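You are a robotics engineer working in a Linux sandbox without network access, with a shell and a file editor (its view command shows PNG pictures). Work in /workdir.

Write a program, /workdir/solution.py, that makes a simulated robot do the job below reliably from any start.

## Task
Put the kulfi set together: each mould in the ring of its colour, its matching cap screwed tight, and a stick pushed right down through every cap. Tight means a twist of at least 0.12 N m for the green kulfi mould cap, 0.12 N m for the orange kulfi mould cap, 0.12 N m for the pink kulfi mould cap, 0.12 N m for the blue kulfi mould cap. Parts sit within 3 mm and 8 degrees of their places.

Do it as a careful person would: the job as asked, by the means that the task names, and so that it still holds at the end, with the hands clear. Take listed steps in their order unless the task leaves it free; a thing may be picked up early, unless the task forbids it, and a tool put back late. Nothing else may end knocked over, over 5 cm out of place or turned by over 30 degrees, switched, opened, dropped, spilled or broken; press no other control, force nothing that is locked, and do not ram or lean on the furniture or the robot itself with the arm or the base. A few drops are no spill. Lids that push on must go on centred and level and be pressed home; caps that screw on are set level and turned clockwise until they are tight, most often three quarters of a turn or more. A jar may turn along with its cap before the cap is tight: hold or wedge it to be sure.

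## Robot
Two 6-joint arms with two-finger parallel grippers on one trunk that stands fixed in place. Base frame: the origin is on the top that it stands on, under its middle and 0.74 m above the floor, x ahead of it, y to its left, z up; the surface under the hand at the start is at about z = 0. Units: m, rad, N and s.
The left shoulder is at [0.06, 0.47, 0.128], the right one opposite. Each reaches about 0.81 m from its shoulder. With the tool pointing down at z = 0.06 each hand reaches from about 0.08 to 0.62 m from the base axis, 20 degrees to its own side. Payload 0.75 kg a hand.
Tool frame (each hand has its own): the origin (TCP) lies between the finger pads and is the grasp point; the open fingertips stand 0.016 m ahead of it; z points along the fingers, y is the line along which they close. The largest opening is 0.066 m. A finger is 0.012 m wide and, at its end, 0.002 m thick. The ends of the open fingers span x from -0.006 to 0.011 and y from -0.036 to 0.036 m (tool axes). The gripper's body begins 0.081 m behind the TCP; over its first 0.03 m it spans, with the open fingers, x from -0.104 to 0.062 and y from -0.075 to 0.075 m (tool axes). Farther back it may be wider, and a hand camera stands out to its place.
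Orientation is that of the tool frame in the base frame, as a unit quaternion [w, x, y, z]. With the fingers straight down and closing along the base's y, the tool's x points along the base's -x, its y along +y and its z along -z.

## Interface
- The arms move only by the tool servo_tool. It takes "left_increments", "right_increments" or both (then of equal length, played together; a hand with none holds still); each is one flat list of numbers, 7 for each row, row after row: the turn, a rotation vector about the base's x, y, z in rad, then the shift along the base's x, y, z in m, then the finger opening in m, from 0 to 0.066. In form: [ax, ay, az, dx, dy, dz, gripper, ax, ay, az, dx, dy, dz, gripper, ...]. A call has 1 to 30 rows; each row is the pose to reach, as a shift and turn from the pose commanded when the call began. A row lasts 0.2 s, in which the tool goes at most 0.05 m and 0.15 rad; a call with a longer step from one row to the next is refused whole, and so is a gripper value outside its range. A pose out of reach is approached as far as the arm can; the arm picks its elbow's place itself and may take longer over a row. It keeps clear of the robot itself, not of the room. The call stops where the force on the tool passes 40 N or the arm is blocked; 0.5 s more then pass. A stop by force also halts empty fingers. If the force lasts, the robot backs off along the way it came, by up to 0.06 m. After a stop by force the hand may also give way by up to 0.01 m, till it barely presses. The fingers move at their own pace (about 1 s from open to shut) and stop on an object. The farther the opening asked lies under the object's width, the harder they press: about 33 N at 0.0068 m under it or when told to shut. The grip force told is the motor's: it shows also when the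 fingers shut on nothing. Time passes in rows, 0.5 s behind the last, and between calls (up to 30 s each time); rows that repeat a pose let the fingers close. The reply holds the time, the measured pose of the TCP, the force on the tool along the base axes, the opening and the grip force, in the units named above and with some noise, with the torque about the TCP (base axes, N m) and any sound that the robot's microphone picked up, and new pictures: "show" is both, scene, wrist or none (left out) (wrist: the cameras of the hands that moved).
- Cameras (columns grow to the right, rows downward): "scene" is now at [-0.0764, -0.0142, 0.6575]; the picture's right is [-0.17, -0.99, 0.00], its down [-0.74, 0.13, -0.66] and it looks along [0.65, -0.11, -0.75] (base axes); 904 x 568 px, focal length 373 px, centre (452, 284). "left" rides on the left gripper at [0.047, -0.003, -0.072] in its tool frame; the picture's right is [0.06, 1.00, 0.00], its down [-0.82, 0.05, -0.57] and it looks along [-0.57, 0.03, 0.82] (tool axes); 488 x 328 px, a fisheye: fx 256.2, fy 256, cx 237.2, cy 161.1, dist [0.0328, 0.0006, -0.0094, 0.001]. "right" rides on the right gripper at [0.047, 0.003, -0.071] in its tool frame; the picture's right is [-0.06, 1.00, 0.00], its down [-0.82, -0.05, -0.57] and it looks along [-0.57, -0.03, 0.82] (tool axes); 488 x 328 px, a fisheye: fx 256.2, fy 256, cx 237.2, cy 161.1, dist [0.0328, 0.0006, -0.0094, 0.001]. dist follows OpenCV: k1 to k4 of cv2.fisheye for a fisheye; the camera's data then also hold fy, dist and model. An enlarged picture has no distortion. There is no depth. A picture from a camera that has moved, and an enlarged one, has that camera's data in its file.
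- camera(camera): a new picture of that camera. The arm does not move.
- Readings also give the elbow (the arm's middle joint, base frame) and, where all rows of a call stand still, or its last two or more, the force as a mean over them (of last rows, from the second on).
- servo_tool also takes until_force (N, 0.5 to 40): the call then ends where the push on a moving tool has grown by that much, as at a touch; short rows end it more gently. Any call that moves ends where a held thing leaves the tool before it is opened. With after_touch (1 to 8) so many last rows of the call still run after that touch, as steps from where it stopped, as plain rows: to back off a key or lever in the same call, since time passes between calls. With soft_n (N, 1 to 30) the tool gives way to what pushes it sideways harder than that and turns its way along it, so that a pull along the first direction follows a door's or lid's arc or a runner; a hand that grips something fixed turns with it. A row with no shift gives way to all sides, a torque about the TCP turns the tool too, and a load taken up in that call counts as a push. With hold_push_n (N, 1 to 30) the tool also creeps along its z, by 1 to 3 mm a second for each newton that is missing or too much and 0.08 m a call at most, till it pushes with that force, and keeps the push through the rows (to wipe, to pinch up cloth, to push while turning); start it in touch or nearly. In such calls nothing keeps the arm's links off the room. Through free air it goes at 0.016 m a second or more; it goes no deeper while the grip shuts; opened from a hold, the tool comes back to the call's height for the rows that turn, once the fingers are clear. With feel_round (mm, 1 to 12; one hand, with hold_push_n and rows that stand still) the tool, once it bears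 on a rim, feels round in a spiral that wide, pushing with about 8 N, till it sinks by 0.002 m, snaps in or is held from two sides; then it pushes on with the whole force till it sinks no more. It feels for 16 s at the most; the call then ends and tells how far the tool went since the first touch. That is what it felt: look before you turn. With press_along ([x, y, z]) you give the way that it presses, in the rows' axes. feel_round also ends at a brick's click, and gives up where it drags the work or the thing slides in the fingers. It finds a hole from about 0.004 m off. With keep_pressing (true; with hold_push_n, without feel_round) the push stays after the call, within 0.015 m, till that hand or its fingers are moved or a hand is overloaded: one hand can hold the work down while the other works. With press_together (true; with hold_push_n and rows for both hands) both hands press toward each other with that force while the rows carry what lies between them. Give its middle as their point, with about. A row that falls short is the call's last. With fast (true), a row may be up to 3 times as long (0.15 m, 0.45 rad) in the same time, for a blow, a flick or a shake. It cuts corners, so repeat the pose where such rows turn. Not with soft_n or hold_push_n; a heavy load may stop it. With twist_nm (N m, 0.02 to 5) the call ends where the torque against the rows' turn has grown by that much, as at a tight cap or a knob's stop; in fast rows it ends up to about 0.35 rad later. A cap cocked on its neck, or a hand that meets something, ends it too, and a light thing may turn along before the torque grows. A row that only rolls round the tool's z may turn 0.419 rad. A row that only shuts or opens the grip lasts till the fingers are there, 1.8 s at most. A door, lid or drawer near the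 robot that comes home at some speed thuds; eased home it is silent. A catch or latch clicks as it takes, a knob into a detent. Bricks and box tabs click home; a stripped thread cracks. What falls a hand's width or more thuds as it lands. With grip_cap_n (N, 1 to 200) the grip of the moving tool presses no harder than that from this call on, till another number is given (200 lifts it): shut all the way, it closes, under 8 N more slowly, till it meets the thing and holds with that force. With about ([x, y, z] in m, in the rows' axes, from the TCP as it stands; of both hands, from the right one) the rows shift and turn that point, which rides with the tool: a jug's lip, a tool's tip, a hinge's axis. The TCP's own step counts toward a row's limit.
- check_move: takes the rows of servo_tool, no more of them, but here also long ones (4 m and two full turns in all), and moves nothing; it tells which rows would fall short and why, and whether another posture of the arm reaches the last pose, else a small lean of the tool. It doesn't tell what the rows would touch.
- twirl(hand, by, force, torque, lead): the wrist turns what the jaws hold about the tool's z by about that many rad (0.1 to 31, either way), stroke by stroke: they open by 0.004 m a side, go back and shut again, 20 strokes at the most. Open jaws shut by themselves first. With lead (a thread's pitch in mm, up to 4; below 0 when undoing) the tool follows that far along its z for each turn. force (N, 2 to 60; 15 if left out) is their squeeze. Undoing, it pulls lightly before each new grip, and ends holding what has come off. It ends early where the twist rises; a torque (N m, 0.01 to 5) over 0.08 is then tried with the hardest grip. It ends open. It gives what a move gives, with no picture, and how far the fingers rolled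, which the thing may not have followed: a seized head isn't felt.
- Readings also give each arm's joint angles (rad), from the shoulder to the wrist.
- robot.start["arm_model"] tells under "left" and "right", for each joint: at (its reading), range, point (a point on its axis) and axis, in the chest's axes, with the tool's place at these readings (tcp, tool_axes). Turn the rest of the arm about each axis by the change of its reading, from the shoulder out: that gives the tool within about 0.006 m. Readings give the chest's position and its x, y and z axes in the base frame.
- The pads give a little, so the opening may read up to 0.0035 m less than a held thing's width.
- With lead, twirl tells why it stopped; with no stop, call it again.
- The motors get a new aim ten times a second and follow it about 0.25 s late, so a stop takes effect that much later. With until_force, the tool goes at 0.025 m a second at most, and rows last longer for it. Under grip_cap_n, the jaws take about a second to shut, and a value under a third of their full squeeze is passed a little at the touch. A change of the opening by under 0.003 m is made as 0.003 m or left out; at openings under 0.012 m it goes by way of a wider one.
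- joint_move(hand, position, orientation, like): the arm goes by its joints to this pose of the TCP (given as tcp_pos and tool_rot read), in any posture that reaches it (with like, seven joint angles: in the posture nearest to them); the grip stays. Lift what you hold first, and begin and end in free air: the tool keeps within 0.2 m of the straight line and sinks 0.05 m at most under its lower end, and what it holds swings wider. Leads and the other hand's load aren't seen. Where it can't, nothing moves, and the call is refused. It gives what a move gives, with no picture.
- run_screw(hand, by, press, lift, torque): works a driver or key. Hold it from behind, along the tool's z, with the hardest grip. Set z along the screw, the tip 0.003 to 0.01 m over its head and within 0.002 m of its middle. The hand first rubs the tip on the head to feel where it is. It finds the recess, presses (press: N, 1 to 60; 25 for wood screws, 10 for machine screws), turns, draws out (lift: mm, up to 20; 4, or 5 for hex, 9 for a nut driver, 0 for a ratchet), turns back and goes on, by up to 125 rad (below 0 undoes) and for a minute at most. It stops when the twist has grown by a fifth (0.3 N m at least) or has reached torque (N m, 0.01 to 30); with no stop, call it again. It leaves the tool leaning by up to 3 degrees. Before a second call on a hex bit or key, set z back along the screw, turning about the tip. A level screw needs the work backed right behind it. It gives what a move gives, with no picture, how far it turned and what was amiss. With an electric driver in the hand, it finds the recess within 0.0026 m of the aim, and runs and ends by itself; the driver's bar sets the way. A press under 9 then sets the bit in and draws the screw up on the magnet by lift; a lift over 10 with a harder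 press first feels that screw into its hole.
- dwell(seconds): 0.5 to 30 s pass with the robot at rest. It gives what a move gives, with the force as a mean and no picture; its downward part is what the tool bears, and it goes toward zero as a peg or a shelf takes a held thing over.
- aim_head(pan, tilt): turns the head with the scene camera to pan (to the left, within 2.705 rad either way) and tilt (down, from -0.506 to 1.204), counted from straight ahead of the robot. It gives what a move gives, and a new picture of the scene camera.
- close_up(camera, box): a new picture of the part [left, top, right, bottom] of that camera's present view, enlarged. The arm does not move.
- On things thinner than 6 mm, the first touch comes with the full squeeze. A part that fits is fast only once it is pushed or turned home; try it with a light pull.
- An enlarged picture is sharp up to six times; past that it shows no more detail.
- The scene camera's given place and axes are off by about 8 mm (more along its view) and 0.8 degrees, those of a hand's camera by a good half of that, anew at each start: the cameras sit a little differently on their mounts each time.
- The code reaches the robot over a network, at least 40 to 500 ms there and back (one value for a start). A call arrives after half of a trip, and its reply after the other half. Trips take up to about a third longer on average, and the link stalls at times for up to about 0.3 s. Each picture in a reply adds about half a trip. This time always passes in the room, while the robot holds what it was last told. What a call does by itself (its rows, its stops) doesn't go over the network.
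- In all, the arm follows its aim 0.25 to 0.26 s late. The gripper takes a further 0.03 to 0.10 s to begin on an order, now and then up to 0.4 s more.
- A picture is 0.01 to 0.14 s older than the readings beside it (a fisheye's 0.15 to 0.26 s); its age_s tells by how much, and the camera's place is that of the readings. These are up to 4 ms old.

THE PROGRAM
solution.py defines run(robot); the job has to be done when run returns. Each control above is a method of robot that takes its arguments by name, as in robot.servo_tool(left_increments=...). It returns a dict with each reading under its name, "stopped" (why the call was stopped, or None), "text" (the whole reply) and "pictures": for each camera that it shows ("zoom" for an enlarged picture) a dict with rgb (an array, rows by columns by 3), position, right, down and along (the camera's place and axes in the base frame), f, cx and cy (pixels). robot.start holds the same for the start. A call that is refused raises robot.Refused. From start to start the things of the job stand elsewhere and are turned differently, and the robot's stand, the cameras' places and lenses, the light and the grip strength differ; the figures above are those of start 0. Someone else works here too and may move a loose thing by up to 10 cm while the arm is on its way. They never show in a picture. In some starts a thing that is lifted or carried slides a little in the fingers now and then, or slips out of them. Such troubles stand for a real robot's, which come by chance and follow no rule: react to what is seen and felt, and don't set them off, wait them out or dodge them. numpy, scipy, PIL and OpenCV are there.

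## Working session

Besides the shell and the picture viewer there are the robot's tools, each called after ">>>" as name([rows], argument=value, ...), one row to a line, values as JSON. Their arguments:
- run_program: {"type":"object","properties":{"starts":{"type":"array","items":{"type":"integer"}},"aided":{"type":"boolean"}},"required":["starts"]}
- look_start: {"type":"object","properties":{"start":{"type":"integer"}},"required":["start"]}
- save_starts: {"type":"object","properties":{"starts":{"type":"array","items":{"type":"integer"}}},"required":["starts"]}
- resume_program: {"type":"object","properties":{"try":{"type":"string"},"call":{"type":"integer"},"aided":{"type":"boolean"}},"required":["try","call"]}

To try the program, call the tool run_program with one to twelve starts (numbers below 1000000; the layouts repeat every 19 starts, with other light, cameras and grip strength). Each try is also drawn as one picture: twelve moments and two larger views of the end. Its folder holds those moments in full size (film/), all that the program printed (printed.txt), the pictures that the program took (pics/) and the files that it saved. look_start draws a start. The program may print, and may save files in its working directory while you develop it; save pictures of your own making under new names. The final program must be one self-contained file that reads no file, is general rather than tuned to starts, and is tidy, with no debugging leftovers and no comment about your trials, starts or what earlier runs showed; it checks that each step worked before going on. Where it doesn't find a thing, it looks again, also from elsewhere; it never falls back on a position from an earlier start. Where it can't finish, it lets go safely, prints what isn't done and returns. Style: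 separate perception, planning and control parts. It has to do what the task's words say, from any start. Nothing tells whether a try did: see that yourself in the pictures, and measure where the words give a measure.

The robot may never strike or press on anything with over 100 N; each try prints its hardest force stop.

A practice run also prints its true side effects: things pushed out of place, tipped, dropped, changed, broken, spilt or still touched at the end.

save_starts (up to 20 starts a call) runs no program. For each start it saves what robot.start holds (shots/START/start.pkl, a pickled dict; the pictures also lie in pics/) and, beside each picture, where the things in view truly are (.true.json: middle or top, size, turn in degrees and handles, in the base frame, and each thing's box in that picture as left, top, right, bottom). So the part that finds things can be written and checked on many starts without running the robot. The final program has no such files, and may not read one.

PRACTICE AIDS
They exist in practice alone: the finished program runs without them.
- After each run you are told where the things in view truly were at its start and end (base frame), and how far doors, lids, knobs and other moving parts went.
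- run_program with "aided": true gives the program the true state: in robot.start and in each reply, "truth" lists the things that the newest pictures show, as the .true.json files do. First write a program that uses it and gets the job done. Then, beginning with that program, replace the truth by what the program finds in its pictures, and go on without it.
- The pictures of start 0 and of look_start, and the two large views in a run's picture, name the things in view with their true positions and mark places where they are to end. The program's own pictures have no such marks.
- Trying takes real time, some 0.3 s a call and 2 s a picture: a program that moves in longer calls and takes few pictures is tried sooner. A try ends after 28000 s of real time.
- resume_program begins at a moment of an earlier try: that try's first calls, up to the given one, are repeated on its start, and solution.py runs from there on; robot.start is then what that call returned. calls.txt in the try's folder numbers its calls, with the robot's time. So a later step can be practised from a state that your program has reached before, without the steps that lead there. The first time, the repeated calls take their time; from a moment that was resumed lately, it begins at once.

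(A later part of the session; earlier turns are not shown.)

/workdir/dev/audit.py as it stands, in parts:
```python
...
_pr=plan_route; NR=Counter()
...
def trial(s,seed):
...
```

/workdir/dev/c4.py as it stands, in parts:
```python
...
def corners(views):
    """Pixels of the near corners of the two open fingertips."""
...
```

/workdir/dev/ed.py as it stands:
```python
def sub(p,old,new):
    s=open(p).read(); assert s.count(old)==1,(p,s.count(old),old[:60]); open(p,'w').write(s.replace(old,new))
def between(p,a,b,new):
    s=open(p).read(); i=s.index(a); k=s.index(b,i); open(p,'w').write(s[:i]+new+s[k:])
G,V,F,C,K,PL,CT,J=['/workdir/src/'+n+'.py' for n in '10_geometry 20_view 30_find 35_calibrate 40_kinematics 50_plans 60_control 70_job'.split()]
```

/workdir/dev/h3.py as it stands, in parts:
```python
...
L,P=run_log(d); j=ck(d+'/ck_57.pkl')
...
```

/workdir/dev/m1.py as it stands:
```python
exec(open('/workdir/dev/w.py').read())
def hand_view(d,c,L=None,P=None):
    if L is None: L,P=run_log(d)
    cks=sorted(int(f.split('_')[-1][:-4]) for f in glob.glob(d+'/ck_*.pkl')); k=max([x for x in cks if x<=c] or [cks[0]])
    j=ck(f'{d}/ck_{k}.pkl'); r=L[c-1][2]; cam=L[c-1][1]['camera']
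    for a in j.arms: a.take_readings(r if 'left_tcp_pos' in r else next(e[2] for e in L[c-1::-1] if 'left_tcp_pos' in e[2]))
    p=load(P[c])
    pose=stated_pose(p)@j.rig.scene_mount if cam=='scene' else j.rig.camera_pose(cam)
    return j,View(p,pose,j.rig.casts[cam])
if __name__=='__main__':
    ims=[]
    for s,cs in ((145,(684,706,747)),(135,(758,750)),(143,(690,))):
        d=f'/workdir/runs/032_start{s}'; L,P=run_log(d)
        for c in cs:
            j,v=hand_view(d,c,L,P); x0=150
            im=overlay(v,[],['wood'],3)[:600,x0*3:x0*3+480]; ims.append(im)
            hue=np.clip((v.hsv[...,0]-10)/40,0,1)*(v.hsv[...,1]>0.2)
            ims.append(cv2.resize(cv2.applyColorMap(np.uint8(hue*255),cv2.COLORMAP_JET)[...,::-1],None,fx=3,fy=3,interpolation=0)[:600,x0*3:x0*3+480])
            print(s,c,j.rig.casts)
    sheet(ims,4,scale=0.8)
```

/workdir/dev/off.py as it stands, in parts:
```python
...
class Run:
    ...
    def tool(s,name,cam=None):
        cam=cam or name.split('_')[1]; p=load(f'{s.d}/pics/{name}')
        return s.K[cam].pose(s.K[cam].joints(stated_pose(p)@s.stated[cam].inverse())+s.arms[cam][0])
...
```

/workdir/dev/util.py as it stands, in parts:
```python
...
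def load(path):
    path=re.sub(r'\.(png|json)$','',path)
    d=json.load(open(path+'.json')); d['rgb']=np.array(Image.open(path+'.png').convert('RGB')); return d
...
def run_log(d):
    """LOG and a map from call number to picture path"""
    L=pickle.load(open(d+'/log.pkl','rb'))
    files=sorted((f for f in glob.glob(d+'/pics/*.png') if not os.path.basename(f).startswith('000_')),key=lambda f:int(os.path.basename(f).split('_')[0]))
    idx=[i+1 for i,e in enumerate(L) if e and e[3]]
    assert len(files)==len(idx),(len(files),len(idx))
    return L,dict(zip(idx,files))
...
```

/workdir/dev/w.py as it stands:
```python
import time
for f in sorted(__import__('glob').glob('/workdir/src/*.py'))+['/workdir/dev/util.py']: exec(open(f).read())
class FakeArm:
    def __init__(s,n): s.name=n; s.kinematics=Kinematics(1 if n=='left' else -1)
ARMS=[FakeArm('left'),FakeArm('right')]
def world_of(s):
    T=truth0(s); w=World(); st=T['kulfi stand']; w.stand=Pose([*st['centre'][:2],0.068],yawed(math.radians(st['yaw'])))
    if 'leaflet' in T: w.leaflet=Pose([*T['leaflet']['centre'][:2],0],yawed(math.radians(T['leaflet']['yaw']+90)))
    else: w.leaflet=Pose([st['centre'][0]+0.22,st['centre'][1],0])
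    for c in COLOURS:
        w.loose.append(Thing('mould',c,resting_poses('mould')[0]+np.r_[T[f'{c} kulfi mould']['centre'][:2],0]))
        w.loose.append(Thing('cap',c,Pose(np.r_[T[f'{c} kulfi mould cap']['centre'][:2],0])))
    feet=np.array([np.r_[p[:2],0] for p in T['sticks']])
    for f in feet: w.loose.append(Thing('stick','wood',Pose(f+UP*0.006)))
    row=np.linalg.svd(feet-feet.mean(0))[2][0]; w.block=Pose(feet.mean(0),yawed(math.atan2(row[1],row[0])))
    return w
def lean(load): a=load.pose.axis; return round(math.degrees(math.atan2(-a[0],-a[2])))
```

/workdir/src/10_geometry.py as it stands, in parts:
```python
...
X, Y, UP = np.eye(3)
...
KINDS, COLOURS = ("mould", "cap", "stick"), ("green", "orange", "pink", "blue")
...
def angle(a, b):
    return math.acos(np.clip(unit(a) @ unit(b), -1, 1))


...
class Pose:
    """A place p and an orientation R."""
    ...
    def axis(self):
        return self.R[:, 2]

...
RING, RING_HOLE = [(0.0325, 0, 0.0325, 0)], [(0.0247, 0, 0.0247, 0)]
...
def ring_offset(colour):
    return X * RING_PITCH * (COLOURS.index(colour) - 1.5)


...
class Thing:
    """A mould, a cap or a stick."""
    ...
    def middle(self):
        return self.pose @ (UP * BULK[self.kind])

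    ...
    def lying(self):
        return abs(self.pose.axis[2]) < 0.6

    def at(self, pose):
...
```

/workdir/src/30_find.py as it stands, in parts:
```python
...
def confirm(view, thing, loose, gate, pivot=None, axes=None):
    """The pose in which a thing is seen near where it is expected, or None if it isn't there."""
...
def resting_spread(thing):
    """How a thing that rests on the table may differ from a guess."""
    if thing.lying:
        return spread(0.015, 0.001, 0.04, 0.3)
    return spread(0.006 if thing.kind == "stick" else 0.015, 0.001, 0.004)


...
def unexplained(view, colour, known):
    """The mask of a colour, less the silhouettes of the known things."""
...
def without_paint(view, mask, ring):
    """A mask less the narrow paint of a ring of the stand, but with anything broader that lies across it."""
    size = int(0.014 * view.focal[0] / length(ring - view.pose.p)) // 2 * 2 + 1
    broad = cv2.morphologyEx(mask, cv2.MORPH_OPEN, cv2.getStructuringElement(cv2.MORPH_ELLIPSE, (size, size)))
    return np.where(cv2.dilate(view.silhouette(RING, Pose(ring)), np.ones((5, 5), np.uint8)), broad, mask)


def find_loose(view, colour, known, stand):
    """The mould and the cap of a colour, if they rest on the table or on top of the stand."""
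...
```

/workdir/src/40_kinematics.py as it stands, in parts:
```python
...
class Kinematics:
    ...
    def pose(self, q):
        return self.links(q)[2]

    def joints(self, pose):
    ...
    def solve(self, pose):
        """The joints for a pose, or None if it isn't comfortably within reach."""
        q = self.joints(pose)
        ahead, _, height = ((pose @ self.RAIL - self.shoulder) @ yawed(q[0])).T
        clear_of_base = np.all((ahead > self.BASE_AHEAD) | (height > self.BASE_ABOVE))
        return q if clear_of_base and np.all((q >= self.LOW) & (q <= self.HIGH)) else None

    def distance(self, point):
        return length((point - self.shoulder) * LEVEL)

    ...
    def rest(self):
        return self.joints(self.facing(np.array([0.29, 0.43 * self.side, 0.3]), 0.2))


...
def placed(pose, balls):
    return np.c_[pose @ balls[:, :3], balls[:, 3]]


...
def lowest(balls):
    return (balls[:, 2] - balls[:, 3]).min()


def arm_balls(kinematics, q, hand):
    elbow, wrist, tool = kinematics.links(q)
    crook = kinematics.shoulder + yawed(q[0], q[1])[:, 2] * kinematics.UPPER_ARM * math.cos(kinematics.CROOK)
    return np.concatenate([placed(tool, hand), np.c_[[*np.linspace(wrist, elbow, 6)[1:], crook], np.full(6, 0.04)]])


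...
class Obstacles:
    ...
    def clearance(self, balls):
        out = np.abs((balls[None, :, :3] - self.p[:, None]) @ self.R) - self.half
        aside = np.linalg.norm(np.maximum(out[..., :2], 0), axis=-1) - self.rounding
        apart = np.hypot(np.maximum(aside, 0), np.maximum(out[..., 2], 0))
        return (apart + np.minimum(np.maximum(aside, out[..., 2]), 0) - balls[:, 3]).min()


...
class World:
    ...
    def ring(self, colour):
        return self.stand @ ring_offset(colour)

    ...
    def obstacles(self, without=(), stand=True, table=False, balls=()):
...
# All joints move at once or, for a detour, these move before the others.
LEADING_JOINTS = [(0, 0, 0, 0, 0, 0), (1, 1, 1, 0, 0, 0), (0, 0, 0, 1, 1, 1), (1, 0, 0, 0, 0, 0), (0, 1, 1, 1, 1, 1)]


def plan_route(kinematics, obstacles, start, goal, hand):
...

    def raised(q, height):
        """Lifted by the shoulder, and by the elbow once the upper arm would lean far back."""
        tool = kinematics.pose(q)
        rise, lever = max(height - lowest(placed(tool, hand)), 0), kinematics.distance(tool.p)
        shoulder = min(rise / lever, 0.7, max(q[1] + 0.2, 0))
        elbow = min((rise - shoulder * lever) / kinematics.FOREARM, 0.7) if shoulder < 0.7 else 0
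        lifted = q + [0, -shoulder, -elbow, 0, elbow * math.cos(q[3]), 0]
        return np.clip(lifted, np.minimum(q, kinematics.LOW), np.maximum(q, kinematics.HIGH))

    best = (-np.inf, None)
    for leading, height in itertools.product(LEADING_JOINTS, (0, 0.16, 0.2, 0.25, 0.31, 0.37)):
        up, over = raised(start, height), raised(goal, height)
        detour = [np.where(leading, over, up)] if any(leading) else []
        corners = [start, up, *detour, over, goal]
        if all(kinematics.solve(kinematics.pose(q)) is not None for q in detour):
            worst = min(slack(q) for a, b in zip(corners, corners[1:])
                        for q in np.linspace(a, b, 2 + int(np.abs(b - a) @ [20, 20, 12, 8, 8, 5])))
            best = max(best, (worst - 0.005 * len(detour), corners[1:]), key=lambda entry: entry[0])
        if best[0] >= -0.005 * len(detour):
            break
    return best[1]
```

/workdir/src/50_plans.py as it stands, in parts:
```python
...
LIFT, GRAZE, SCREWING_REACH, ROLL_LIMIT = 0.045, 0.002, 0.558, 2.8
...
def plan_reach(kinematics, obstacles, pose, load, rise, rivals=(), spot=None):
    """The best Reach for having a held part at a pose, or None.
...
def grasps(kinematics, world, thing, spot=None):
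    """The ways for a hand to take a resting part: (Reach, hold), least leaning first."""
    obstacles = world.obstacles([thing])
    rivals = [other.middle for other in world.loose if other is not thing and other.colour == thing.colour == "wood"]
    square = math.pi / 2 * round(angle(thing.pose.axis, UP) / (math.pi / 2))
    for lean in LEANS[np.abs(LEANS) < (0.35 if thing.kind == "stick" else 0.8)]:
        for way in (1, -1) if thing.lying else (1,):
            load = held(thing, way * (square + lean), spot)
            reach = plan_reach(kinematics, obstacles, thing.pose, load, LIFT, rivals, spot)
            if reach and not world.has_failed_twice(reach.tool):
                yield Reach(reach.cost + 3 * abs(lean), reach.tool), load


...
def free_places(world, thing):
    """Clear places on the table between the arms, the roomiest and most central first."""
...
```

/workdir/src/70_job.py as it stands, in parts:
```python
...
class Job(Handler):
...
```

View /workdir/v/a.png

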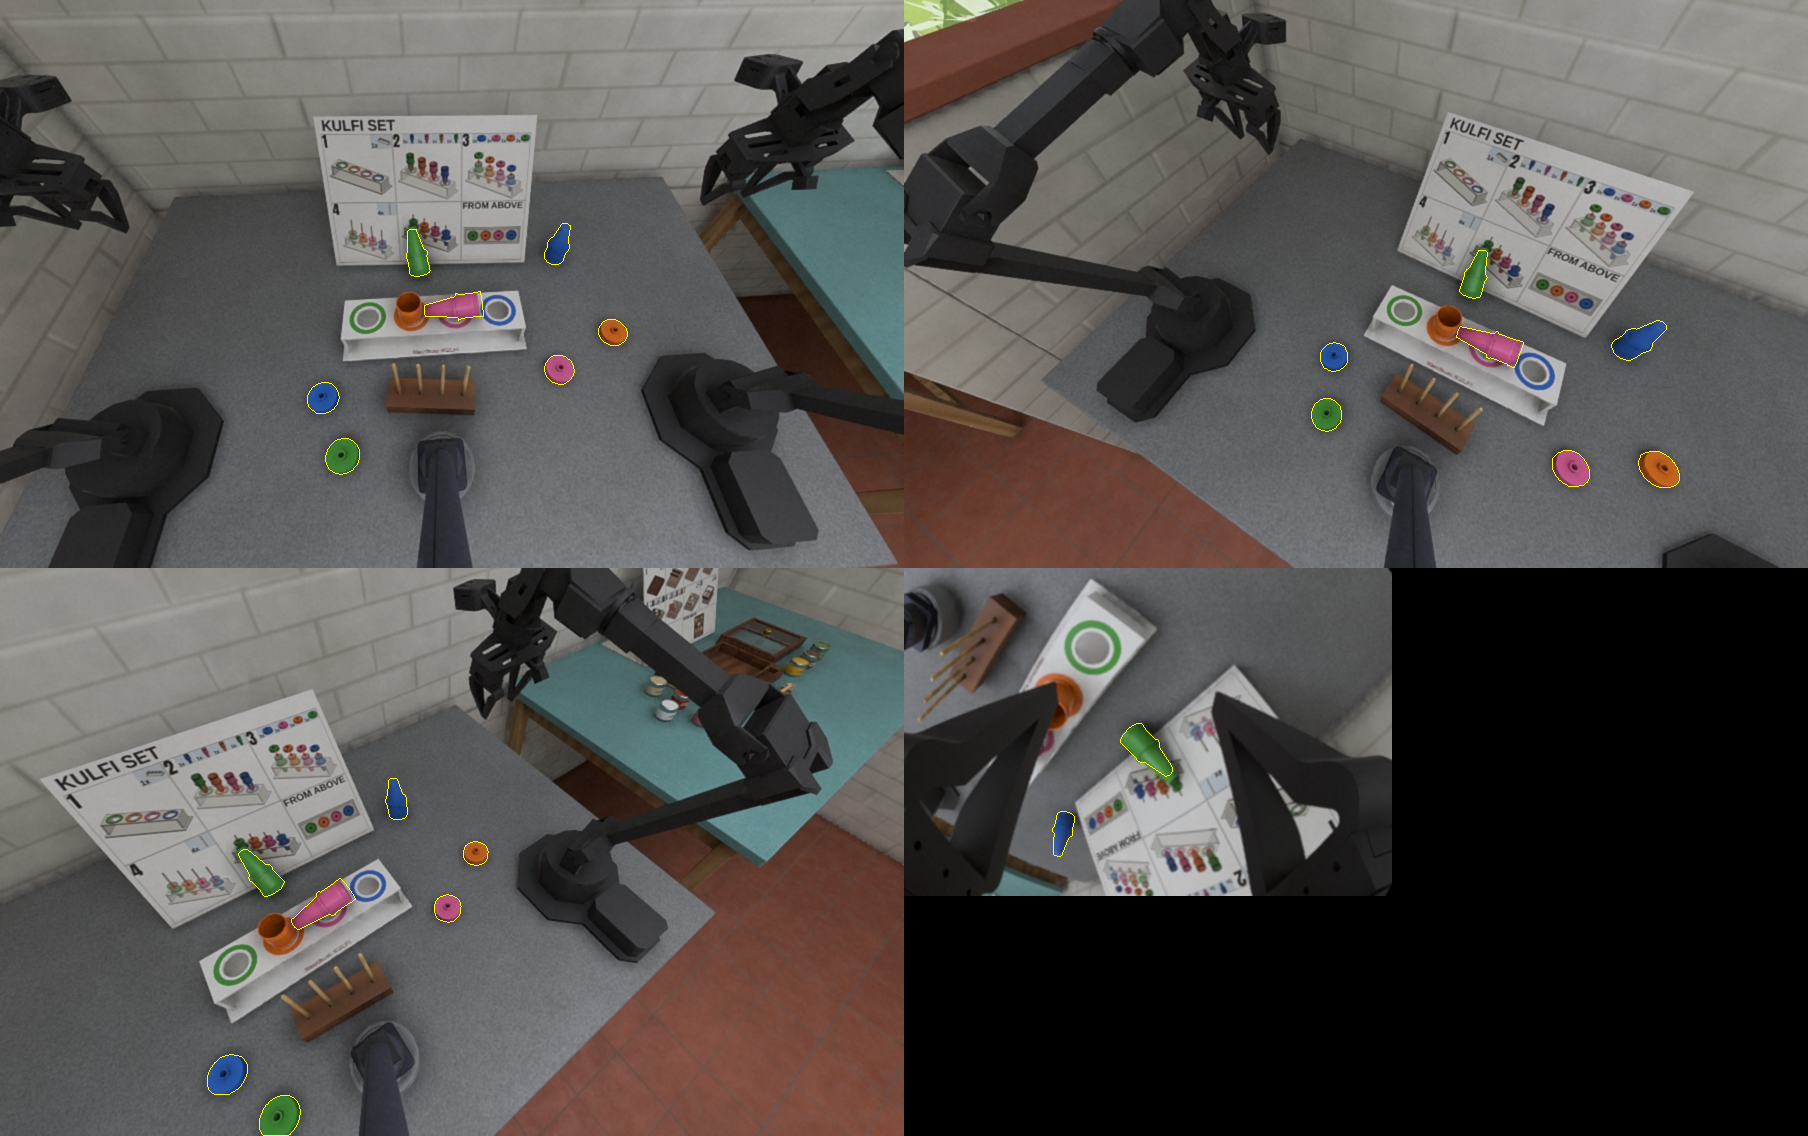

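```bash
cd /workdir && ls -d runs/03[1-4]_* && cat > dev/m3.py <<'EOF'
exec(open('/workdir/dev/m1.py').read().split("if __name__")[0])
def old_find(view,colour,known,stand):
    global without_paint
    keep=without_paint; without_paint=lambda v,m,r:m
    try: return find_loose(view,colour,known+[Thing('ring',c,Pose(stand@ring_offset(c)),RING) for c in COLOURS],stand)
    finally: without_paint=keep
n=0
for d in sys.argv[1:]:
    try: L,P=run_log(d)
    except Exception as e: print(d,'nolog'); continue
    cs=[c for c in P if L[c-1][0]=='camera' and L[c-1][1]['camera']=='scene']
    for c in cs[::3]:
        try: j,v=hand_view(d,c,L,P)
        except Exception as e: print('err',e); continue
        w=j.world
        if not w.stand: continue
        known=list(w.fitted.values())
        for col in COLOURS:
            m=unexplained(v,col,known); new=without_paint(v,m,w.ring(col)); old=unexplained(v,col,known+[Thing('ring',col,Pose(w.ring(col)),RING)])
            n+=1
            if (new!=old).sum()>15:
                a=[(str(t),t.middle.round(3)) for t in old_find(v,col,known,w.stand)]; b=[(str(t),t.middle.round(3)) for t in find_loose(v,col,known,w.stand)]
                print(d,c,col,(new!=old).sum(),('mould',col) in w.fitted,a,b,flush=True)
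print(n)
EOF
(timeout 550 python dev/m3.py runs/033_* > /tmp/o1.txt 2>&1 &) ; timeout 550 python dev/m3.py runs/034_* runs/032_start14* > /tmp/o2.txt 2>&1; sleep 5; cat /tmp/o1.txt /tmp/o2.txt | cut -c1-260 | head -60
```

```text
runs/031_start115
runs/032_start132
runs/032_start133
runs/032_start135
runs/032_start137
runs/032_start139
runs/032_start141
runs/032_start143
runs/032_start145
runs/033_start133
runs/033_start145
runs/033_start146
runs/033_start147
runs/033_start148
runs/033_start149
runs/034_start147
runs/034_start150
runs/034_start157
runs/034_start159
runs/034_start162
runs/034_start164
196
runs/034_start164 229 pink 905 False [('pink cap', array([ 0.151, -0.232,  0.006]))] [('pink mould', array([ 0.25 , -0.044,  0.09 ])), ('pink cap', array([ 0.151, -0.232,  0.006]))]
runs/034_start164 235 pink 924 False [('pink cap', array([ 0.151, -0.232,  0.006]))] [('pink mould', array([ 0.249, -0.044,  0.09 ])), ('pink cap', array([ 0.151, -0.232,  0.006]))]
runs/034_start164 279 pink 919 False [('pink cap', array([ 0.151, -0.232,  0.006]))] [('pink mould', array([ 0.249, -0.044,  0.09 ])), ('pink cap', array([ 0.151, -0.232,  0.006]))]
runs/034_start164 285 pink 911 False [('pink cap', array([ 0.151, -0.232,  0.006]))] [('pink mould', array([ 0.249, -0.045,  0.09 ])), ('pink cap', array([ 0.151, -0.232,  0.006]))]
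runs/034_start164 329 pink 907 False [('pink cap', array([ 0.151, -0.232,  0.006]))] [('pink mould', array([ 0.249, -0.044,  0.09 ])), ('pink cap', array([ 0.151, -0.232,  0.006]))]
runs/034_start164 383 pink 910 False [('pink cap', array([ 0.151, -0.232,  0.006]))] [('pink mould', array([ 0.25 , -0.044,  0.089])), ('pink cap', array([ 0.151, -0.232,  0.006]))]
204
```

```bash
cd /workdir && cat > /tmp/e.py <<'EOF'
exec(open('/workdir/dev/ed.py').read())
sub(G,'''        return abs(self.pose.axis[2]) < 0.6
''','''        """Whether it lies or leans, rather than stands on one of its ends."""
        return abs(self.pose.axis[2]) < 0.9
''')
sub(PL,'''    square = math.pi / 2 * round(angle(thing.pose.axis, UP) / (math.pi / 2))
''','''    square = math.pi / 2 if thing.lying else math.pi * (thing.pose.axis[2] < 0)
''')
EOF
python /tmp/e.py; sed -n 15,46p runs/034_start164/printed.txt | cut -c1-220; ls runs/034_start164 | head -30
```

```text
#64   see green mould OK moved [ 1.2  1.1 -1.7] turn 0.4 sup1 0.21 share 0.99 err ([-0.5, -0.7, -4.1], 'tilt', 0.5, 180)
#64   in hand right green mould pad [1.7 0.2 2.3] lean (-179.3, 0.0) gap 0.0421
#64 STAGE lay
#64 LET GO green mould
#67 releasing green mould [344.8 -22.3 126.6] tilt 152.2 z 79.0 xy [359.4   0.5] q6 -0.00 F [1.2 1.  2.7] T [-0.06  0.01  0.  ] gap 0.0421
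#69 released right
#69 checkpoint 69
#72   stand [248.4  -2.3  68. ] -90.0
#72   stack green {}
#72   stack orange {}
#72   stack pink {}
#72   stack blue {}
#73 parts ['ws^120,60', 'ws^113,-12', 'ws^116,24', 'ws^109,-48', 'gmL424,28', 'gc^29,157', 'omv329,261', 'oc^216,-354', 'pmv274,385', 'pc^148,-230', 'bmv416,-283', 'bc^126,200'] done 0 fitted 0 leaflet [516.  -8.   0.] [
#73 TIGHT left green mould Spot(height=0.09, depth=0.008, width=0.043) tool lean 22.9 at [424.4  28.1  23.5]
#78   see green mould OK2 moved [-17.4  -2.8  17.1] turn 33.4 sup1 0.09 share 0.99 err ([-3.4, -3.6, -3.7], 'tilt', 45.2, 134)
#78 (setback in) fit_mould pick_up ['fit_mould', 'seat_mould', 'fetch', '_staged_pick', 'pick_up']
Setback: there is no way to get the green mould to its ring
#78 withdraw
#83 checkpoint 83
#84   stand [248.4  -2.3  68. ] -90.0
#84   stack green {}
#84   stack orange {}
#84   stack pink {}
#84   stack blue {}
#85 parts ['ws^120,60', 'ws^117,24', 'ws^112,-12', 'ws^109,-48', 'gmL424,28', 'gc^29,157', 'omv329,261', 'oc^216,-354', 'pmv274,385', 'pc^149,-230', 'bmv416,-283', 'bc^126,200'] done 0 fitted 0 leaflet [516.  -8.   0.] [
#85 ==== DO fit_mould green t 155.4 real 306
#85 TIGHT left green mould Spot(height=0.09, depth=0.008, width=0.043) tool lean 22.7 at [424.4  28.1  23.4]
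#89   see green mould OK2 moved [-17.4  -2.6  17.3] turn 34.2 sup1 0.08 share 1.00 err ([-3.4, -3.4, -3.6], 'tilt', 44.9, 134)
#89 (setback in) fit_mould pick_up ['fit_mould', 'seat_mould', 'fetch', '_staged_pick', 'pick_up']
Setback: there is no way to get the green mould to its ring
#89 withdraw
#94 checkpoint 94
calls.txt
ck_114.pkl
ck_158.pkl
ck_179.pkl
ck_222.pkl
ck_274.pkl
ck_324.pkl
ck_376.pkl
ck_50.pkl
ck_69.pkl
ck_83.pkl
ck_94.pkl
film
film.png
log.pkl
pics
printed.txt
solution.py
```

```bash
cd /workdir && cat > dev/m4.py <<'EOF'
exec(open('/workdir/dev/m1.py').read().split("if __name__")[0])
d='/workdir/runs/034_start164'; L,P=run_log(d)
j,v=hand_view(d,89,L,P); w=j.world
t=next(t for t in w.loose if str(t)=='green mould'); print(t.pose.p,t.pose.axis)
if abs(t.pose.axis[2])<0.5:
    t.pose=confirm(v,t,resting_spread(t),0.012); print(t.pose.p,t.pose.axis)
for pl in (plan_pick,plan_relay_pick,plan_tight_pick):
    t0=time.time(); p=pl(j.arms,w,t,'green'); print(pl.__name__,p and (p.cost,p.arm.name,p.tool.p,p.tool.axis,p.spot),time.time()-t0)
EOF
python dev/m4.py
```

```text
[0.4481 0.0334 0.0822] [-0.6965 -0.1378 -0.7042]
plan_pick None 0.694547176361084
plan_relay_pick None 0.2895033359527588
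plan_tight_pick (np.float64(3.2340756083099027), 'left', array([0.3811, 0.0216, 0.026 ]), array([ 0.2364, -0.1033, -0.9661]), Spot(height=0.09, depth=0.008, width=0.043)) 0.843066930770874
```

```bash
cd /workdir && sed -n 1,200p dev/audit.py | cut -c1-200; nproc; (timeout 570 python dev/audit.py 'range(0,19,2)' 0 > /tmp/a0.txt 2>&1 &); timeout 570 python dev/audit.py 'range(1,19,2)' 0 > /tmp/a1.txt 2>&1; sleep 3; cat /tmp/a0.txt /tmp/a1.txt | cut -c1-250
```

```text
# kinematic dry run of the whole job with perfect perception: reports the least clearance of every motion
exec(open('/workdir/dev/w.py').read())
import inspect as _i
START=pickle.load(open('/workdir/shots/0/start.pkl','rb'))
class Bot:
    start=START
    class Refused(Exception): pass
Arm.SAG=np.zeros(6); Arm.FRICTION=np.full(6,1e-9); Arm.STIFFNESS=np.full(6,1e9)
Arm.is_holding=property(lambda a:a.opening==0); Arm.fix_aim=lambda a:None
Arm.pose=property(lambda a:a.kinematics.pose(a.encoders))
Rig.call=lambda *a,**k:None; Rig.look=lambda *a:None
confirm=lambda v,t,*a:t.pose; confirm_ring=lambda *a:np.zeros(3); find_opening=lambda v,g,*a:g; find_stick_ends=lambda v,s:s.pose; short_of_top=lambda v,t:t
WORST={}; DETAIL={}; CUR=[None]
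def aim_along(a,aims,pace=1.0,**o):
    j=CUR[0]; w=j.world; names=[f.function for f in _i.stack(0)[1:12]]; names=[n for n in names if n not in('glide','<module>','work','trial','<genexpr>')]
    frames=[f.frame for f in _i.stack(0)[1:12]]; target=[f.f_locals['thing'] for f in frames if f.f_code.co_name=='grasp']
    travel='travel' in names; other=j.rig.other(a); ob=arm_balls(other.kinematics,other.joints,hand_balls(other.gap))
    obs=w.obstacles(target if not travel else (),table=True)
    a.gap=a.opening or a.width; hand=a.balls if travel else HAND_BODY
    q0=a.encoders
    for aim in aims:
        for q in np.linspace(a.encoders,aim,2+int(np.abs(aim-a.encoders).max()/0.04)):
            b=arm_balls(a.kinematics,q,hand)
            for what,c in (('room',obs.clearance(b)),('arms',separation(arm_balls(a.kinematics,q,hand_balls(a.gap)),ob))):
                key=what+' '+'<'.join(dict.fromkeys(names[:5]))
                if c<WORST.get(key,1):
                    WORST[key]=c
                    if c<0.007 and what=='room':
                        i=int(np.argmin([obs.clearance(x[None]) for x in b])); sh=[Obstacles([(Pose(p,R),h[0],r[0])]).clearance(b[i][None]) for p,R,h,r in zip(obs.p,obs.R,obs.half,obs.rounding)]; k=in
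                        DETAIL[key]=f"{a.name} {a.load} ball {i}/{len(b)} {b[i].round(3)} obstacle {k} {obs.p[k].round(3)} {obs.half[k,0].round(3)} seg {[x is aim for x in aims].index(True)}/{len(aims
        a.encoders=a.aim=np.array(aim)
    a.reading=a.kinematics.pose(a.encoders)
Arm.aim_along=aim_along
_pr=plan_route; NR=Counter()
def plan_route(*a):
    t=time.time(); r=_pr(*a); NR[len(r)]+=1; NR['t']=max(NR['t'],round(time.time()-t,1)); return r
def survey(j):
    j.park_both(); w=j.world
    w.done={k for k,t in w.fitted.items() if k[0]!='cap' or t.tight}
    for (k,c),t in w.fitted.items(): t.pose=w.home(k,c)
Job.survey=survey
_tw=Job.twist_cap
Job.twist_cap=lambda j,*a,**k:(_tw(j,*a,**k),True)[1]
_dr=Job.drag_stand
def drag(j,c,p):
    _dr(j,c,p); st=j.world.stand
    for _ in range(8):
        lever=st.R@ring_offset(c); spin=np.cross(lever,p/8)/(STAND_GYRATION**2+lever@lever); st=st.nudged(np.r_[p/8-np.cross(spin,lever),spin])
    j.world.move_stand(st)
Job.drag_stand=drag
def trial(s,seed):
    WORST.clear(); NR.clear(); j=CUR[0]=Job(Bot); j.world=w=world_of(s); w.origin=w.stand; rng=np.random.default_rng([s,seed])
    for t in w.loose: t.pose=t.pose+np.r_[rng.normal(0,0.003,2),0]*(t.kind!='stick')
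    for _ in range(seed and 2):
        t=w.loose[rng.integers(8)]
        for _ in range(50):
            d=yawed(rng.uniform(0,7))[:,0]*rng.uniform(0.03,0.1); p=t.pose+d
            if w.obstacles([t]).clearance(placed(p,solid_balls(t.solid)))>0.01 and on_table(p.p): t.pose=p; break
    for a in j.arms: a.encoders=a.aim=a.kinematics.rest(); a.gap=OPEN
    for a in j.arms:
        for q in plan_calibration(a.kinematics,w): j.travel(a,q)
        j.park(a)
    import io,contextlib; out=io.StringIO(); j.TRIES=1
    with contextlib.redirect_stdout(out): j.work()
    print(s,seed,dict(NR),'undone',j.undone(),out.getvalue().split('\n')[:-1][:3],{k:round(v*1e3) for k,v in WORST.items() if v<0.007 and not (v>0 and 'seat_mould' in k)},*['\n    '+DETAIL[k] for k,v 
for seed in map(int,sys.argv[2:]):
    for s in eval(sys.argv[1]): trial(s,seed)
2
0 0 {3: 64, 't': 0.6, 4: 2} undone [] [] {}
2 0 {3: 68, 't': 1.4, 4: 1} undone [] [] {}
4 0 {3: 62, 't': 1.4, 4: 4} undone [] [] {}
6 0 {3: 71, 't': 0.8, 4: 2} undone [] [] {}
8 0 {3: 65, 't': 0.8, 4: 3} undone [] [] {}
10 0 {3: 62, 't': 1.2, 4: 6} undone [] [] {}
12 0 {3: 55, 't': 1.0, 4: 7} undone [] [] {}
14 0 {3: 65, 't': 1.0, 4: 3} undone [] [] {'room travel<move<put_down<pass_on': 1} 
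    left blue cap ball 13/52 [ 0.026 -0.055  0.342  0.03 ] obstacle 1 [-0.01  0.    0.35] [0.   0.   0.35] seg 1/6 start [0.236 0.276 0.064] [-0.83 -0.15  2.32 -0.    0.97  0.04] goal [-1.46  0.7   1.05 -0.    1.39  1.33]
1 0 {3: 66, 't': 0.6, 4: 2} undone [] [] {}
3 0 {3: 65, 't': 1.1, 4: 4} undone [] [] {}
5 0 {3: 60, 't': 1.3, 4: 5} undone [] [] {}
7 0 {3: 62, 't': 0.9, 4: 4} undone [] [] {}
9 0 {3: 64, 't': 0.4, 4: 2} undone [] [] {}
11 0 {3: 63, 't': 1.5, 4: 3} undone [] [] {}
13 0 {3: 63, 't': 0.9, 4: 3} undone [] [] {}
15 0 {3: 64, 't': 0.9, 4: 4} undone [] [] {}
17 0 {3: 63, 't': 1.3, 4: 5} undone [] [] {}
```

```bash
cd /workdir && cat /tmp/a0.txt /tmp/a1.txt | cut -c1-250 | tail -15; ps aux | grep audit | head -3; diff -r src src_bak_ctx11 | head -70
```

```text
10 0 {3: 62, 't': 1.2, 4: 6} undone [] [] {}
12 0 {3: 55, 't': 1.0, 4: 7} undone [] [] {}
14 0 {3: 65, 't': 1.0, 4: 3} undone [] [] {'room travel<move<put_down<pass_on': 1} 
    left blue cap ball 13/52 [ 0.026 -0.055  0.342  0.03 ] obstacle 1 [-0.01  0.    0.35] [0.   0.   0.35] seg 1/6 start [0.236 0.276 0.064] [-0.83 -0.15  2.32 -0.    0.97  0.04] goal [-1.46  0.7   1.05 -0.    1.39  1.33]
16 0 {3: 65, 't': 0.7, 4: 3} undone [] [] {}
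18 0 {3: 60, 't': 1.0, 4: 6} undone [] [] {}
1 0 {3: 66, 't': 0.6, 4: 2} undone [] [] {}
3 0 {3: 65, 't': 1.1, 4: 4} undone [] [] {}
5 0 {3: 60, 't': 1.3, 4: 5} undone [] [] {}
7 0 {3: 62, 't': 0.9, 4: 4} undone [] [] {}
9 0 {3: 64, 't': 0.4, 4: 2} undone [] [] {}
11 0 {3: 63, 't': 1.5, 4: 3} undone [] [] {}
13 0 {3: 63, 't': 0.9, 4: 3} undone [] [] {}
15 0 {3: 64, 't': 0.9, 4: 4} undone [] [] {}
17 0 {3: 63, 't': 1.3, 4: 5} undone [] [] {}
root        32  0.0  0.0      0     0 ?        S    Dec29   0:00 [kauditd]
agent    12879  0.0  0.0   4320  2700 ?        S    12:36   0:00 grep audit
diff -r src/10_geometry.py src_bak_ctx11/10_geometry.py
158,159c158
<         """Whether it lies or leans, rather than stands on one of its ends."""
<         return abs(self.pose.axis[2]) < 0.9
---
>         return abs(self.pose.axis[2]) < 0.6
diff -r src/30_find.py src_bak_ctx11/30_find.py
177,183d176
< def without_paint(view, mask, ring):
<     """A mask less the narrow paint of a ring of the stand, but with anything broader that lies across it."""
<     size = int(0.014 * view.focal[0] / length(ring - view.pose.p)) // 2 * 2 + 1
<     broad = cv2.morphologyEx(mask, cv2.MORPH_OPEN, cv2.getStructuringElement(cv2.MORPH_ELLIPSE, (size, size)))
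<     return np.where(cv2.dilate(view.silhouette(RING, Pose(ring)), np.ones((5, 5), np.uint8)), broad, mask)
< 
< 
186,187c179,180
<     found, mask = {}, without_paint(view, unexplained(view, colour, known), stand @ ring_offset(colour))
<     for middle, patch in patches(view, mask, 0.02, 6e-4, 8e-3):
---
>     found = {}
>     for middle, patch in patches(view, unexplained(view, colour, known), 0.02, 6e-4, 8e-3):
diff -r src/50_plans.py src_bak_ctx11/50_plans.py
19,20c19
< # Between which values of the tool's x the lower end of a held part leaves the camera a view of its place.
< TIP_IN_SIGHT = {"mould": (-0.07, 0.053), "stick": (-0.03, 0.048)}
---
> STICK_TIP_IN_SIGHT = (-0.03, 0.048)
132c131
<     if slant > 0.85 or not TIP_IN_SIGHT[load.kind][0] < load.pose.p[0] < TIP_IN_SIGHT[load.kind][1]:
---
>     if slant > 0.85 or (load.kind == "stick" and not STICK_TIP_IN_SIGHT[0] < load.pose.p[0] < STICK_TIP_IN_SIGHT[1]):
153c152
<     square = math.pi / 2 if thing.lying else math.pi * (thing.pose.axis[2] < 0)
---
>     square = math.pi / 2 * round(angle(thing.pose.axis, UP) / (math.pi / 2))
diff -r src/70_job.py src_bak_ctx11/70_job.py
125a126
>             rings = [Thing("ring", colour, Pose(world.ring(colour)), RING) for colour in COLOURS]
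130c131
<             found += [thing for colour in COLOURS for thing in find_loose(view, colour, known, world.stand)]
---
>             found += [thing for colour in COLOURS for thing in find_loose(view, colour, known + rings, world.stand)]
```

```bash
cd /workdir && cat > dev/m5.py <<'EOF'
src=open('/workdir/dev/audit.py').read().split("for seed in map")[0]; exec(src)
_pd=Job.put_down
def pd(j,arm,rest):
    w=j.world; reach=plan_reach(arm.kinematics,w.obstacles(),rest,arm.load,LIFT); k=arm.kinematics
    goal=k.joints(reach.tool+UP*LIFT); obs=w.obstacles(table=True)
    print('put down',arm.name,arm.load,rest.p,'cost',reach.cost,'goal',goal,'clear',obs.clearance(arm_balls(k,goal,arm.balls)))
    r=[arm.joints]+_pr(k,obs,arm.joints,goal,arm.balls)
    for a,b in zip(r,r[1:]): print('  ',b.round(2),[round(1e3*obs.clearance(arm_balls(k,q,arm.balls))) for q in np.linspace(a,b,12)])
    print('   places',[p[:2].round(2).tolist() for p in free_places(w,None)[:12]])
    _pd(j,arm,rest)
Job.put_down=pd
trial(14,0)
EOF
python dev/m5.py | cut -c1-250
```

```text
14 0 {3: 65, 't': 1.2, 4: 3} undone [] ['put down right blue mould [ 0.12  -0.06   0.102] cost 0.30897696038647277 goal [ 1.4308  0.2615  1.6934 -0.      1.1867 -2.0598] clear 0.02309999999967619', '   [ 0.09 -0.2   1.7  -0.    1.29 -0.08] [23, 39, 5
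    left blue cap ball 13/52 [ 0.026 -0.055  0.342  0.03 ] obstacle 1 [-0.01  0.    0.35] [0.   0.   0.35] seg 1/6 start [0.236 0.276 0.064] [-0.83 -0.15  2.32 -0.    0.97  0.04] goal [-1.46  0.7   1.05 -0.    1.39  1.33]
```

```bash
cd /workdir && sed -i "s/print('put down'/print(file=sys.stderr,*('put down'/; s/'clear',obs.clearance(arm_balls(k,goal,arm.balls)))/'clear',obs.clearance(arm_balls(k,goal,arm.balls))))/; s/for q in np.linspace(a,b,12)\])/for q in np.linspace(a,b,12)],file=sys.stderr)/; s/\[:12\]\])/[:12]],file=sys.stderr)/" dev/m5.py && python dev/m5.py 2>&1 | cut -c1-250
```

```text
put down right blue mould [ 0.12  -0.06   0.102] cost 0.30897696038647277 goal [ 1.4308  0.2615  1.6934 -0.      1.1867 -2.0598] clear 0.02309999999967619
   [ 0.09 -0.2   1.7  -0.    1.29 -0.08] [23, 39, 55, 71, 87, 103, 120, 136, 147, 156, 161, 167]
   [ 1.43 -0.17  1.69 -0.    1.19 -2.06] [167, 141, 130, 138, 129, 106, 98, 98, 65, 52, 68, 58]
   [ 1.43  0.26  1.69 -0.    1.19 -2.06] [58, 53, 49, 46, 43, 42, 40, 39, 39, 39, 39, 23]
   places [[0.12, -0.0], [0.12, -0.02], [0.12, -0.04], [0.12, -0.06], [0.1, -0.12], [0.1, 0.12], [0.12, -0.08], [0.12, 0.02], [0.1, -0.0], [0.06, -0.14], [0.06, 0.14], [0.1, -0.1]]
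put down left blue cap [ 0.12 -0.06  0.  ] cost 0.5387069499898227 goal [-1.4599  0.6994  1.055  -0.      1.3872  1.3326] clear 0.01929999999961579
   [-0.83 -0.2   1.89 -0.    1.4   0.04] [19, 30, 41, 53, 65, 72, 71, 70, 69, 68, 67, 66]
   [-1.46  0.44  1.05 -0.    1.39  1.33] [66, 77, 89, 103, 93, 65, 40, 21, 20, 28, 20, 1]
   [-1.46  0.7   1.05 -0.    1.39  1.33] [1, 5, 9, 14, 17, 21, 24, 27, 30, 32, 32, 19]
   places [[0.12, -0.0], [0.12, -0.02], [0.12, -0.04], [0.12, -0.06], [0.1, 0.12], [0.1, -0.12], [0.12, -0.08], [0.12, 0.02], [0.12, 0.12], [0.1, -0.0], [0.06, -0.14], [0.06, 0.14]]
14 0 {3: 65, 't': 1.1, 4: 3} undone [] [] {'room travel<move<put_down<pd': 1} 
    left blue cap ball 13/52 [ 0.026 -0.055  0.342  0.03 ] obstacle 1 [-0.01  0.    0.35] [0.   0.   0.35] seg 1/6 start [0.236 0.276 0.064] [-0.83 -0.15  2.32 -0.    0.97  0.04] goal [-1.46  0.7   1.05 -0.    1.39  1.33]
```

```bash
cd /workdir && cat > dev/m6.py <<'EOF'
src=open('/workdir/dev/audit.py').read().split("for seed in map")[0]; exec(src)
code=open('/workdir/src/40_kinematics.py').read(); code=code[code.index('def plan_route'):].replace('def plan_route','def verbose_route').replace("            best = max(","            print(leading,height,round(worst*1e3),[round(1e3*min(obstacles.clearance(arm_balls(kinematics,q,hand)) for q in np.linspace(a,b,30))) for a,b in zip(corners,corners[1:])],file=sys.stderr)\n            best = max(")
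exec(code)
_pd=Job.put_down
def pd(j,arm,rest):
    w=j.world; reach=plan_reach(arm.kinematics,w.obstacles(),rest,arm.load,LIFT); k=arm.kinematics
    goal=k.joints(reach.tool+UP*LIFT); obs=w.obstacles(table=True)
    if arm.load.kind=='cap': verbose_route(k,obs,arm.joints,goal,arm.balls)
    _pd(j,arm,rest)
Job.put_down=pd
trial(14,0)
EOF
python dev/m6.py 2>&1 | cut -c1-200
```

```text
(0, 0, 0, 0, 0, 0) 0 -67 [19, -27, 19]
(0, 0, 0, 0, 0, 0) 0.16 -39 [19, 1, 1]
(0, 0, 0, 0, 0, 0) 0.2 -54 [19, -14, -14]
(0, 0, 0, 0, 0, 0) 0.25 -72 [19, -32, -32]
(0, 0, 0, 0, 0, 0) 0.31 -75 [19, -31, -36]
(0, 0, 0, 0, 0, 0) 0.37 -75 [19, -6, -36]
(1, 1, 1, 0, 0, 0) 0 -64 [19, -23, 19, 19]
(1, 1, 1, 0, 0, 0) 0.16 -39 [19, 16, 1, 1]
(1, 1, 1, 0, 0, 0) 0.2 -54 [19, 9, -14, -14]
(1, 1, 1, 0, 0, 0) 0.25 -72 [19, 8, -32, -32]
(1, 1, 1, 0, 0, 0) 0.31 -75 [19, 16, -31, -36]
(1, 1, 1, 0, 0, 0) 0.37 -75 [19, 38, -12, -36]
(0, 0, 0, 1, 1, 1) 0 -55 [19, 19, -15, 19]
(0, 0, 0, 1, 1, 1) 0.16 -39 [19, 66, 1, 1]
(0, 0, 0, 1, 1, 1) 0.2 -54 [19, 66, -14, -14]
(0, 0, 0, 1, 1, 1) 0.25 -72 [19, 66, -32, -32]
(0, 0, 0, 1, 1, 1) 0.31 -75 [19, 66, -31, -36]
(0, 0, 0, 1, 1, 1) 0.37 -75 [19, 66, -6, -36]
(1, 0, 0, 0, 0, 0) 0 -36 [19, 19, 4, 19]
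(1, 0, 0, 0, 0, 0) 0.16 -46 [19, 51, -6, 1]
(1, 0, 0, 0, 0, 0) 0.2 -56 [19, 51, -16, -14]
(1, 0, 0, 0, 0, 0) 0.25 -72 [19, 51, -32, -32]
(1, 0, 0, 0, 0, 0) 0.31 -75 [19, 51, -31, -36]
(1, 0, 0, 0, 0, 0) 0.37 -75 [19, 51, -6, -36]
(0, 1, 1, 1, 1, 1) 0 -66 [19, -20, -26, 19]
(0, 1, 1, 1, 1, 1) 0.16 -39 [19, 53, 1, 1]
(0, 1, 1, 1, 1, 1) 0.2 -54 [19, 66, -14, -14]
(0, 1, 1, 1, 1, 1) 0.25 -72 [19, 66, -32, -32]
(0, 1, 1, 1, 1, 1) 0.31 -75 [19, 66, -31, -36]
(0, 1, 1, 1, 1, 1) 0.37 -75 [19, 66, -6, -36]
14 0 {3: 65, 't': 0.7, 4: 3} undone [] [] {'room travel<move<put_down<pd': 1} 
    left blue cap ball 13/52 [ 0.026 -0.055  0.342  0.03 ] obstacle 1 [-0.01  0.    0.35] [0.   0.   0.35] seg 1/6 start [0.236 0.276 0.064] [-0.83 -0.15  2.32 -0.    0.97  0.04] goal [-1.46  0.7   1.
```

```bash
cd /workdir && cat > /tmp/e.py <<'EOF'
exec(open('/workdir/dev/ed.py').read())
between(K,'''    def raised(q, height):''','''        detour = [np''','''    def swung_up(q, height):
        """Lifted by the shoulder, and by the elbow once the upper arm would lean far back."""
        tool = kinematics.pose(q)
        rise, lever = max(height - lowest(placed(tool, hand)), 0), kinematics.distance(tool.p)
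        shoulder = min(rise / lever, 0.7, max(q[1] + 0.2, 0))
        elbow = min((rise - shoulder * lever) / kinematics.FOREARM, 0.7) if shoulder < 0.7 else 0
        lifted = q + [0, -shoulder, -elbow, 0, elbow * math.cos(q[3]), 0]
        return np.clip(lifted, np.minimum(q, kinematics.LOW), np.maximum(q, kinematics.HIGH))

    def straight_up(q, height):
        """Lifted without swinging outward, where the arm can do that."""
        tool = kinematics.pose(q)
        lifted = kinematics.solve(tool + UP * max(height - lowest(placed(tool, hand)), 0))
        return swung_up(q, height) if lifted is None or np.abs(lifted - q).max() > 1 else lifted

    best = (-np.inf, None)
    for leading, raised, height in itertools.product(LEADING_JOINTS, (swung_up, straight_up), ROUTE_HEIGHTS):
        up, over = raised(start, height), raised(goal, height)
''')
sub(K,'''(1, 0, 0, 0, 0, 0), (0, 1, 1, 1, 1, 1)]
''','''(1, 0, 0, 0, 0, 0), (0, 1, 1, 1, 1, 1)]
ROUTE_HEIGHTS = (0, 0.16, 0.2, 0.25, 0.31, 0.37)
''')
EOF
python /tmp/e.py; tail -48 src/40_kinematics.py; (timeout 570 python dev/audit.py 'range(0,19,2)' 0 > /tmp/a0.txt 2>&1 &); timeout 570 python dev/audit.py 'range(1,19,2)' 0 > /tmp/a1.txt 2>&1; while pgrep -f dev/audit.py >/dev/null; do sleep 2; done; cat /tmp/a0.txt /tmp/a1.txt | cut -c1-250
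```

```text
            shapes.append((self.block + UP * 0.018, (0.077, 0.027, 0.018), 0))
        for thing in [*self.loose, *self.fitted.values()]:
            if thing not in without:
                shapes += [pillar(thing.pose, max(r0, r1), h0, h1) for r0, h0, r1, h1 in thing.solid]
        return Obstacles(shapes)


# All joints move at once or, for a detour, these move before the others.
LEADING_JOINTS = [(0, 0, 0, 0, 0, 0), (1, 1, 1, 0, 0, 0), (0, 0, 0, 1, 1, 1), (1, 0, 0, 0, 0, 0), (0, 1, 1, 1, 1, 1)]
ROUTE_HEIGHTS = (0, 0.16, 0.2, 0.25, 0.31, 0.37)


def plan_route(kinematics, obstacles, start, goal, hand):
    """Joint waypoints from start to goal that rise over whatever is in the way, or go round it."""
    ends = [(kinematics.pose(q).p, obstacles.clearance(arm_balls(kinematics, q, hand))) for q in (start, goal)]

    def slack(q):
        here = kinematics.pose(q).p
        needed = min([0.04] + [clear - 0.004 + 0.25 * length(here - end) for end, clear in ends])
        return obstacles.clearance(arm_balls(kinematics, q, hand)) - needed

    def swung_up(q, height):
        """Lifted by the shoulder, and by the elbow once the upper arm would lean far back."""
        tool = kinematics.pose(q)
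        rise, lever = max(height - lowest(placed(tool, hand)), 0), kinematics.distance(tool.p)
        shoulder = min(rise / lever, 0.7, max(q[1] + 0.2, 0))
        elbow = min((rise - shoulder * lever) / kinematics.FOREARM, 0.7) if shoulder < 0.7 else 0
        lifted = q + [0, -shoulder, -elbow, 0, elbow * math.cos(q[3]), 0]
        return np.clip(lifted, np.minimum(q, kinematics.LOW), np.maximum(q, kinematics.HIGH))

    def straight_up(q, height):
        """Lifted without swinging outward, where the arm can do that."""
        tool = kinematics.pose(q)
        lifted = kinematics.solve(tool + UP * max(height - lowest(placed(tool, hand)), 0))
        return swung_up(q, height) if lifted is None or np.abs(lifted - q).max() > 1 else lifted

    best = (-np.inf, None)
    for leading, raised, height in itertools.product(LEADING_JOINTS, (swung_up, straight_up), ROUTE_HEIGHTS):
        up, over = raised(start, height), raised(goal, height)
        detour = [np.where(leading, over, up)] if any(leading) else []
        corners = [start, up, *detour, over, goal]
        if all(kinematics.solve(kinematics.pose(q)) is not None for q in detour):
            worst = min(slack(q) for a, b in zip(corners, corners[1:])
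                        for q in np.linspace(a, b, 2 + int(np.abs(b - a) @ [20, 20, 12, 8, 8, 5])))
            best = max(best, (worst - 0.005 * len(detour), corners[1:]), key=lambda entry: entry[0])
        if best[0] >= -0.005 * len(detour):
            break
    return best[1]
0 0 {3: 66, 't': 1.9} undone [] [] {}
2 0 {3: 69, 't': 2.9} undone [] [] {}
4 0 {3: 63, 't': 2.7, 4: 3} undone [] [] {}
6 0 {3: 72, 't': 1.7, 4: 1} undone [] [] {}
8 0 {3: 67, 't': 1.4, 4: 1} undone [] [] {}
10 0 {3: 66, 't': 1.5, 4: 2} undone [] [] {}
12 0 {3: 57, 't': 1.7, 4: 5} undone [] [] {}
14 0 {3: 68, 't': 1.3} undone [] [] {'room travel<move<put_down<pass_on': 1} 
    left blue cap ball 13/52 [ 0.026 -0.055  0.342  0.03 ] obstacle 1 [-0.01  0.    0.35] [0.   0.   0.35] seg 1/6 start [0.236 0.276 0.064] [-0.83 -0.15  2.32 -0.    0.97  0.04] goal [-1.46  0.7   1.05 -0.    1.39  1.33]
16 0 {3: 66, 't': 1.4, 4: 2} undone [] [] {}
18 0 {3: 63, 't': 1.8, 4: 3} undone [] [] {}
1 0 {3: 67, 't': 1.9, 4: 1} undone [] [] {}
3 0 {3: 66, 't': 2.6, 4: 3} undone [] [] {}
5 0 {3: 64, 't': 2.7, 4: 1} undone [] [] {}
7 0 {3: 63, 't': 1.6, 4: 3} undone [] [] {}
9 0 {3: 65, 't': 0.4, 4: 1} undone [] [] {}
11 0 {3: 66, 't': 1.9} undone [] [] {}
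13 0 {3: 65, 't': 1.5, 4: 1} undone [] [] {}
15 0 {3: 64, 't': 1.6, 4: 4} undone [] [] {}
17 0 {3: 64, 't': 1.5, 4: 4} undone [] [] {}
```

```bash
cd /workdir && sed -i 's/print(leading,height/print(leading,raised.__name__,height/' dev/m6.py && timeout 200 python dev/m6.py 2>&1 | cut -c1-200 | head -14
```

```text
(0, 0, 0, 0, 0, 0) swung_up 0 -67 [19, -27, 19]
(0, 0, 0, 0, 0, 0) swung_up 0.16 -39 [19, 1, 1]
(0, 0, 0, 0, 0, 0) swung_up 0.2 -54 [19, -14, -14]
(0, 0, 0, 0, 0, 0) swung_up 0.25 -72 [19, -32, -32]
(0, 0, 0, 0, 0, 0) swung_up 0.31 -75 [19, -31, -36]
(0, 0, 0, 0, 0, 0) swung_up 0.37 -75 [19, -6, -36]
(0, 0, 0, 0, 0, 0) straight_up 0 -67 [19, -27, 19]
(0, 0, 0, 0, 0, 0) straight_up 0.16 -39 [19, 1, 1]
(0, 0, 0, 0, 0, 0) straight_up 0.2 -54 [19, -14, -14]
(0, 0, 0, 0, 0, 0) straight_up 0.25 -72 [19, -32, -32]
(0, 0, 0, 0, 0, 0) straight_up 0.31 -75 [19, -31, -36]
(0, 0, 0, 0, 0, 0) straight_up 0.37 -75 [19, -6, -36]
(1, 1, 1, 0, 0, 0) swung_up 0 -64 [19, -23, 19, 19]
(1, 1, 1, 0, 0, 0) swung_up 0.16 -39 [19, 16, 1, 1]
```

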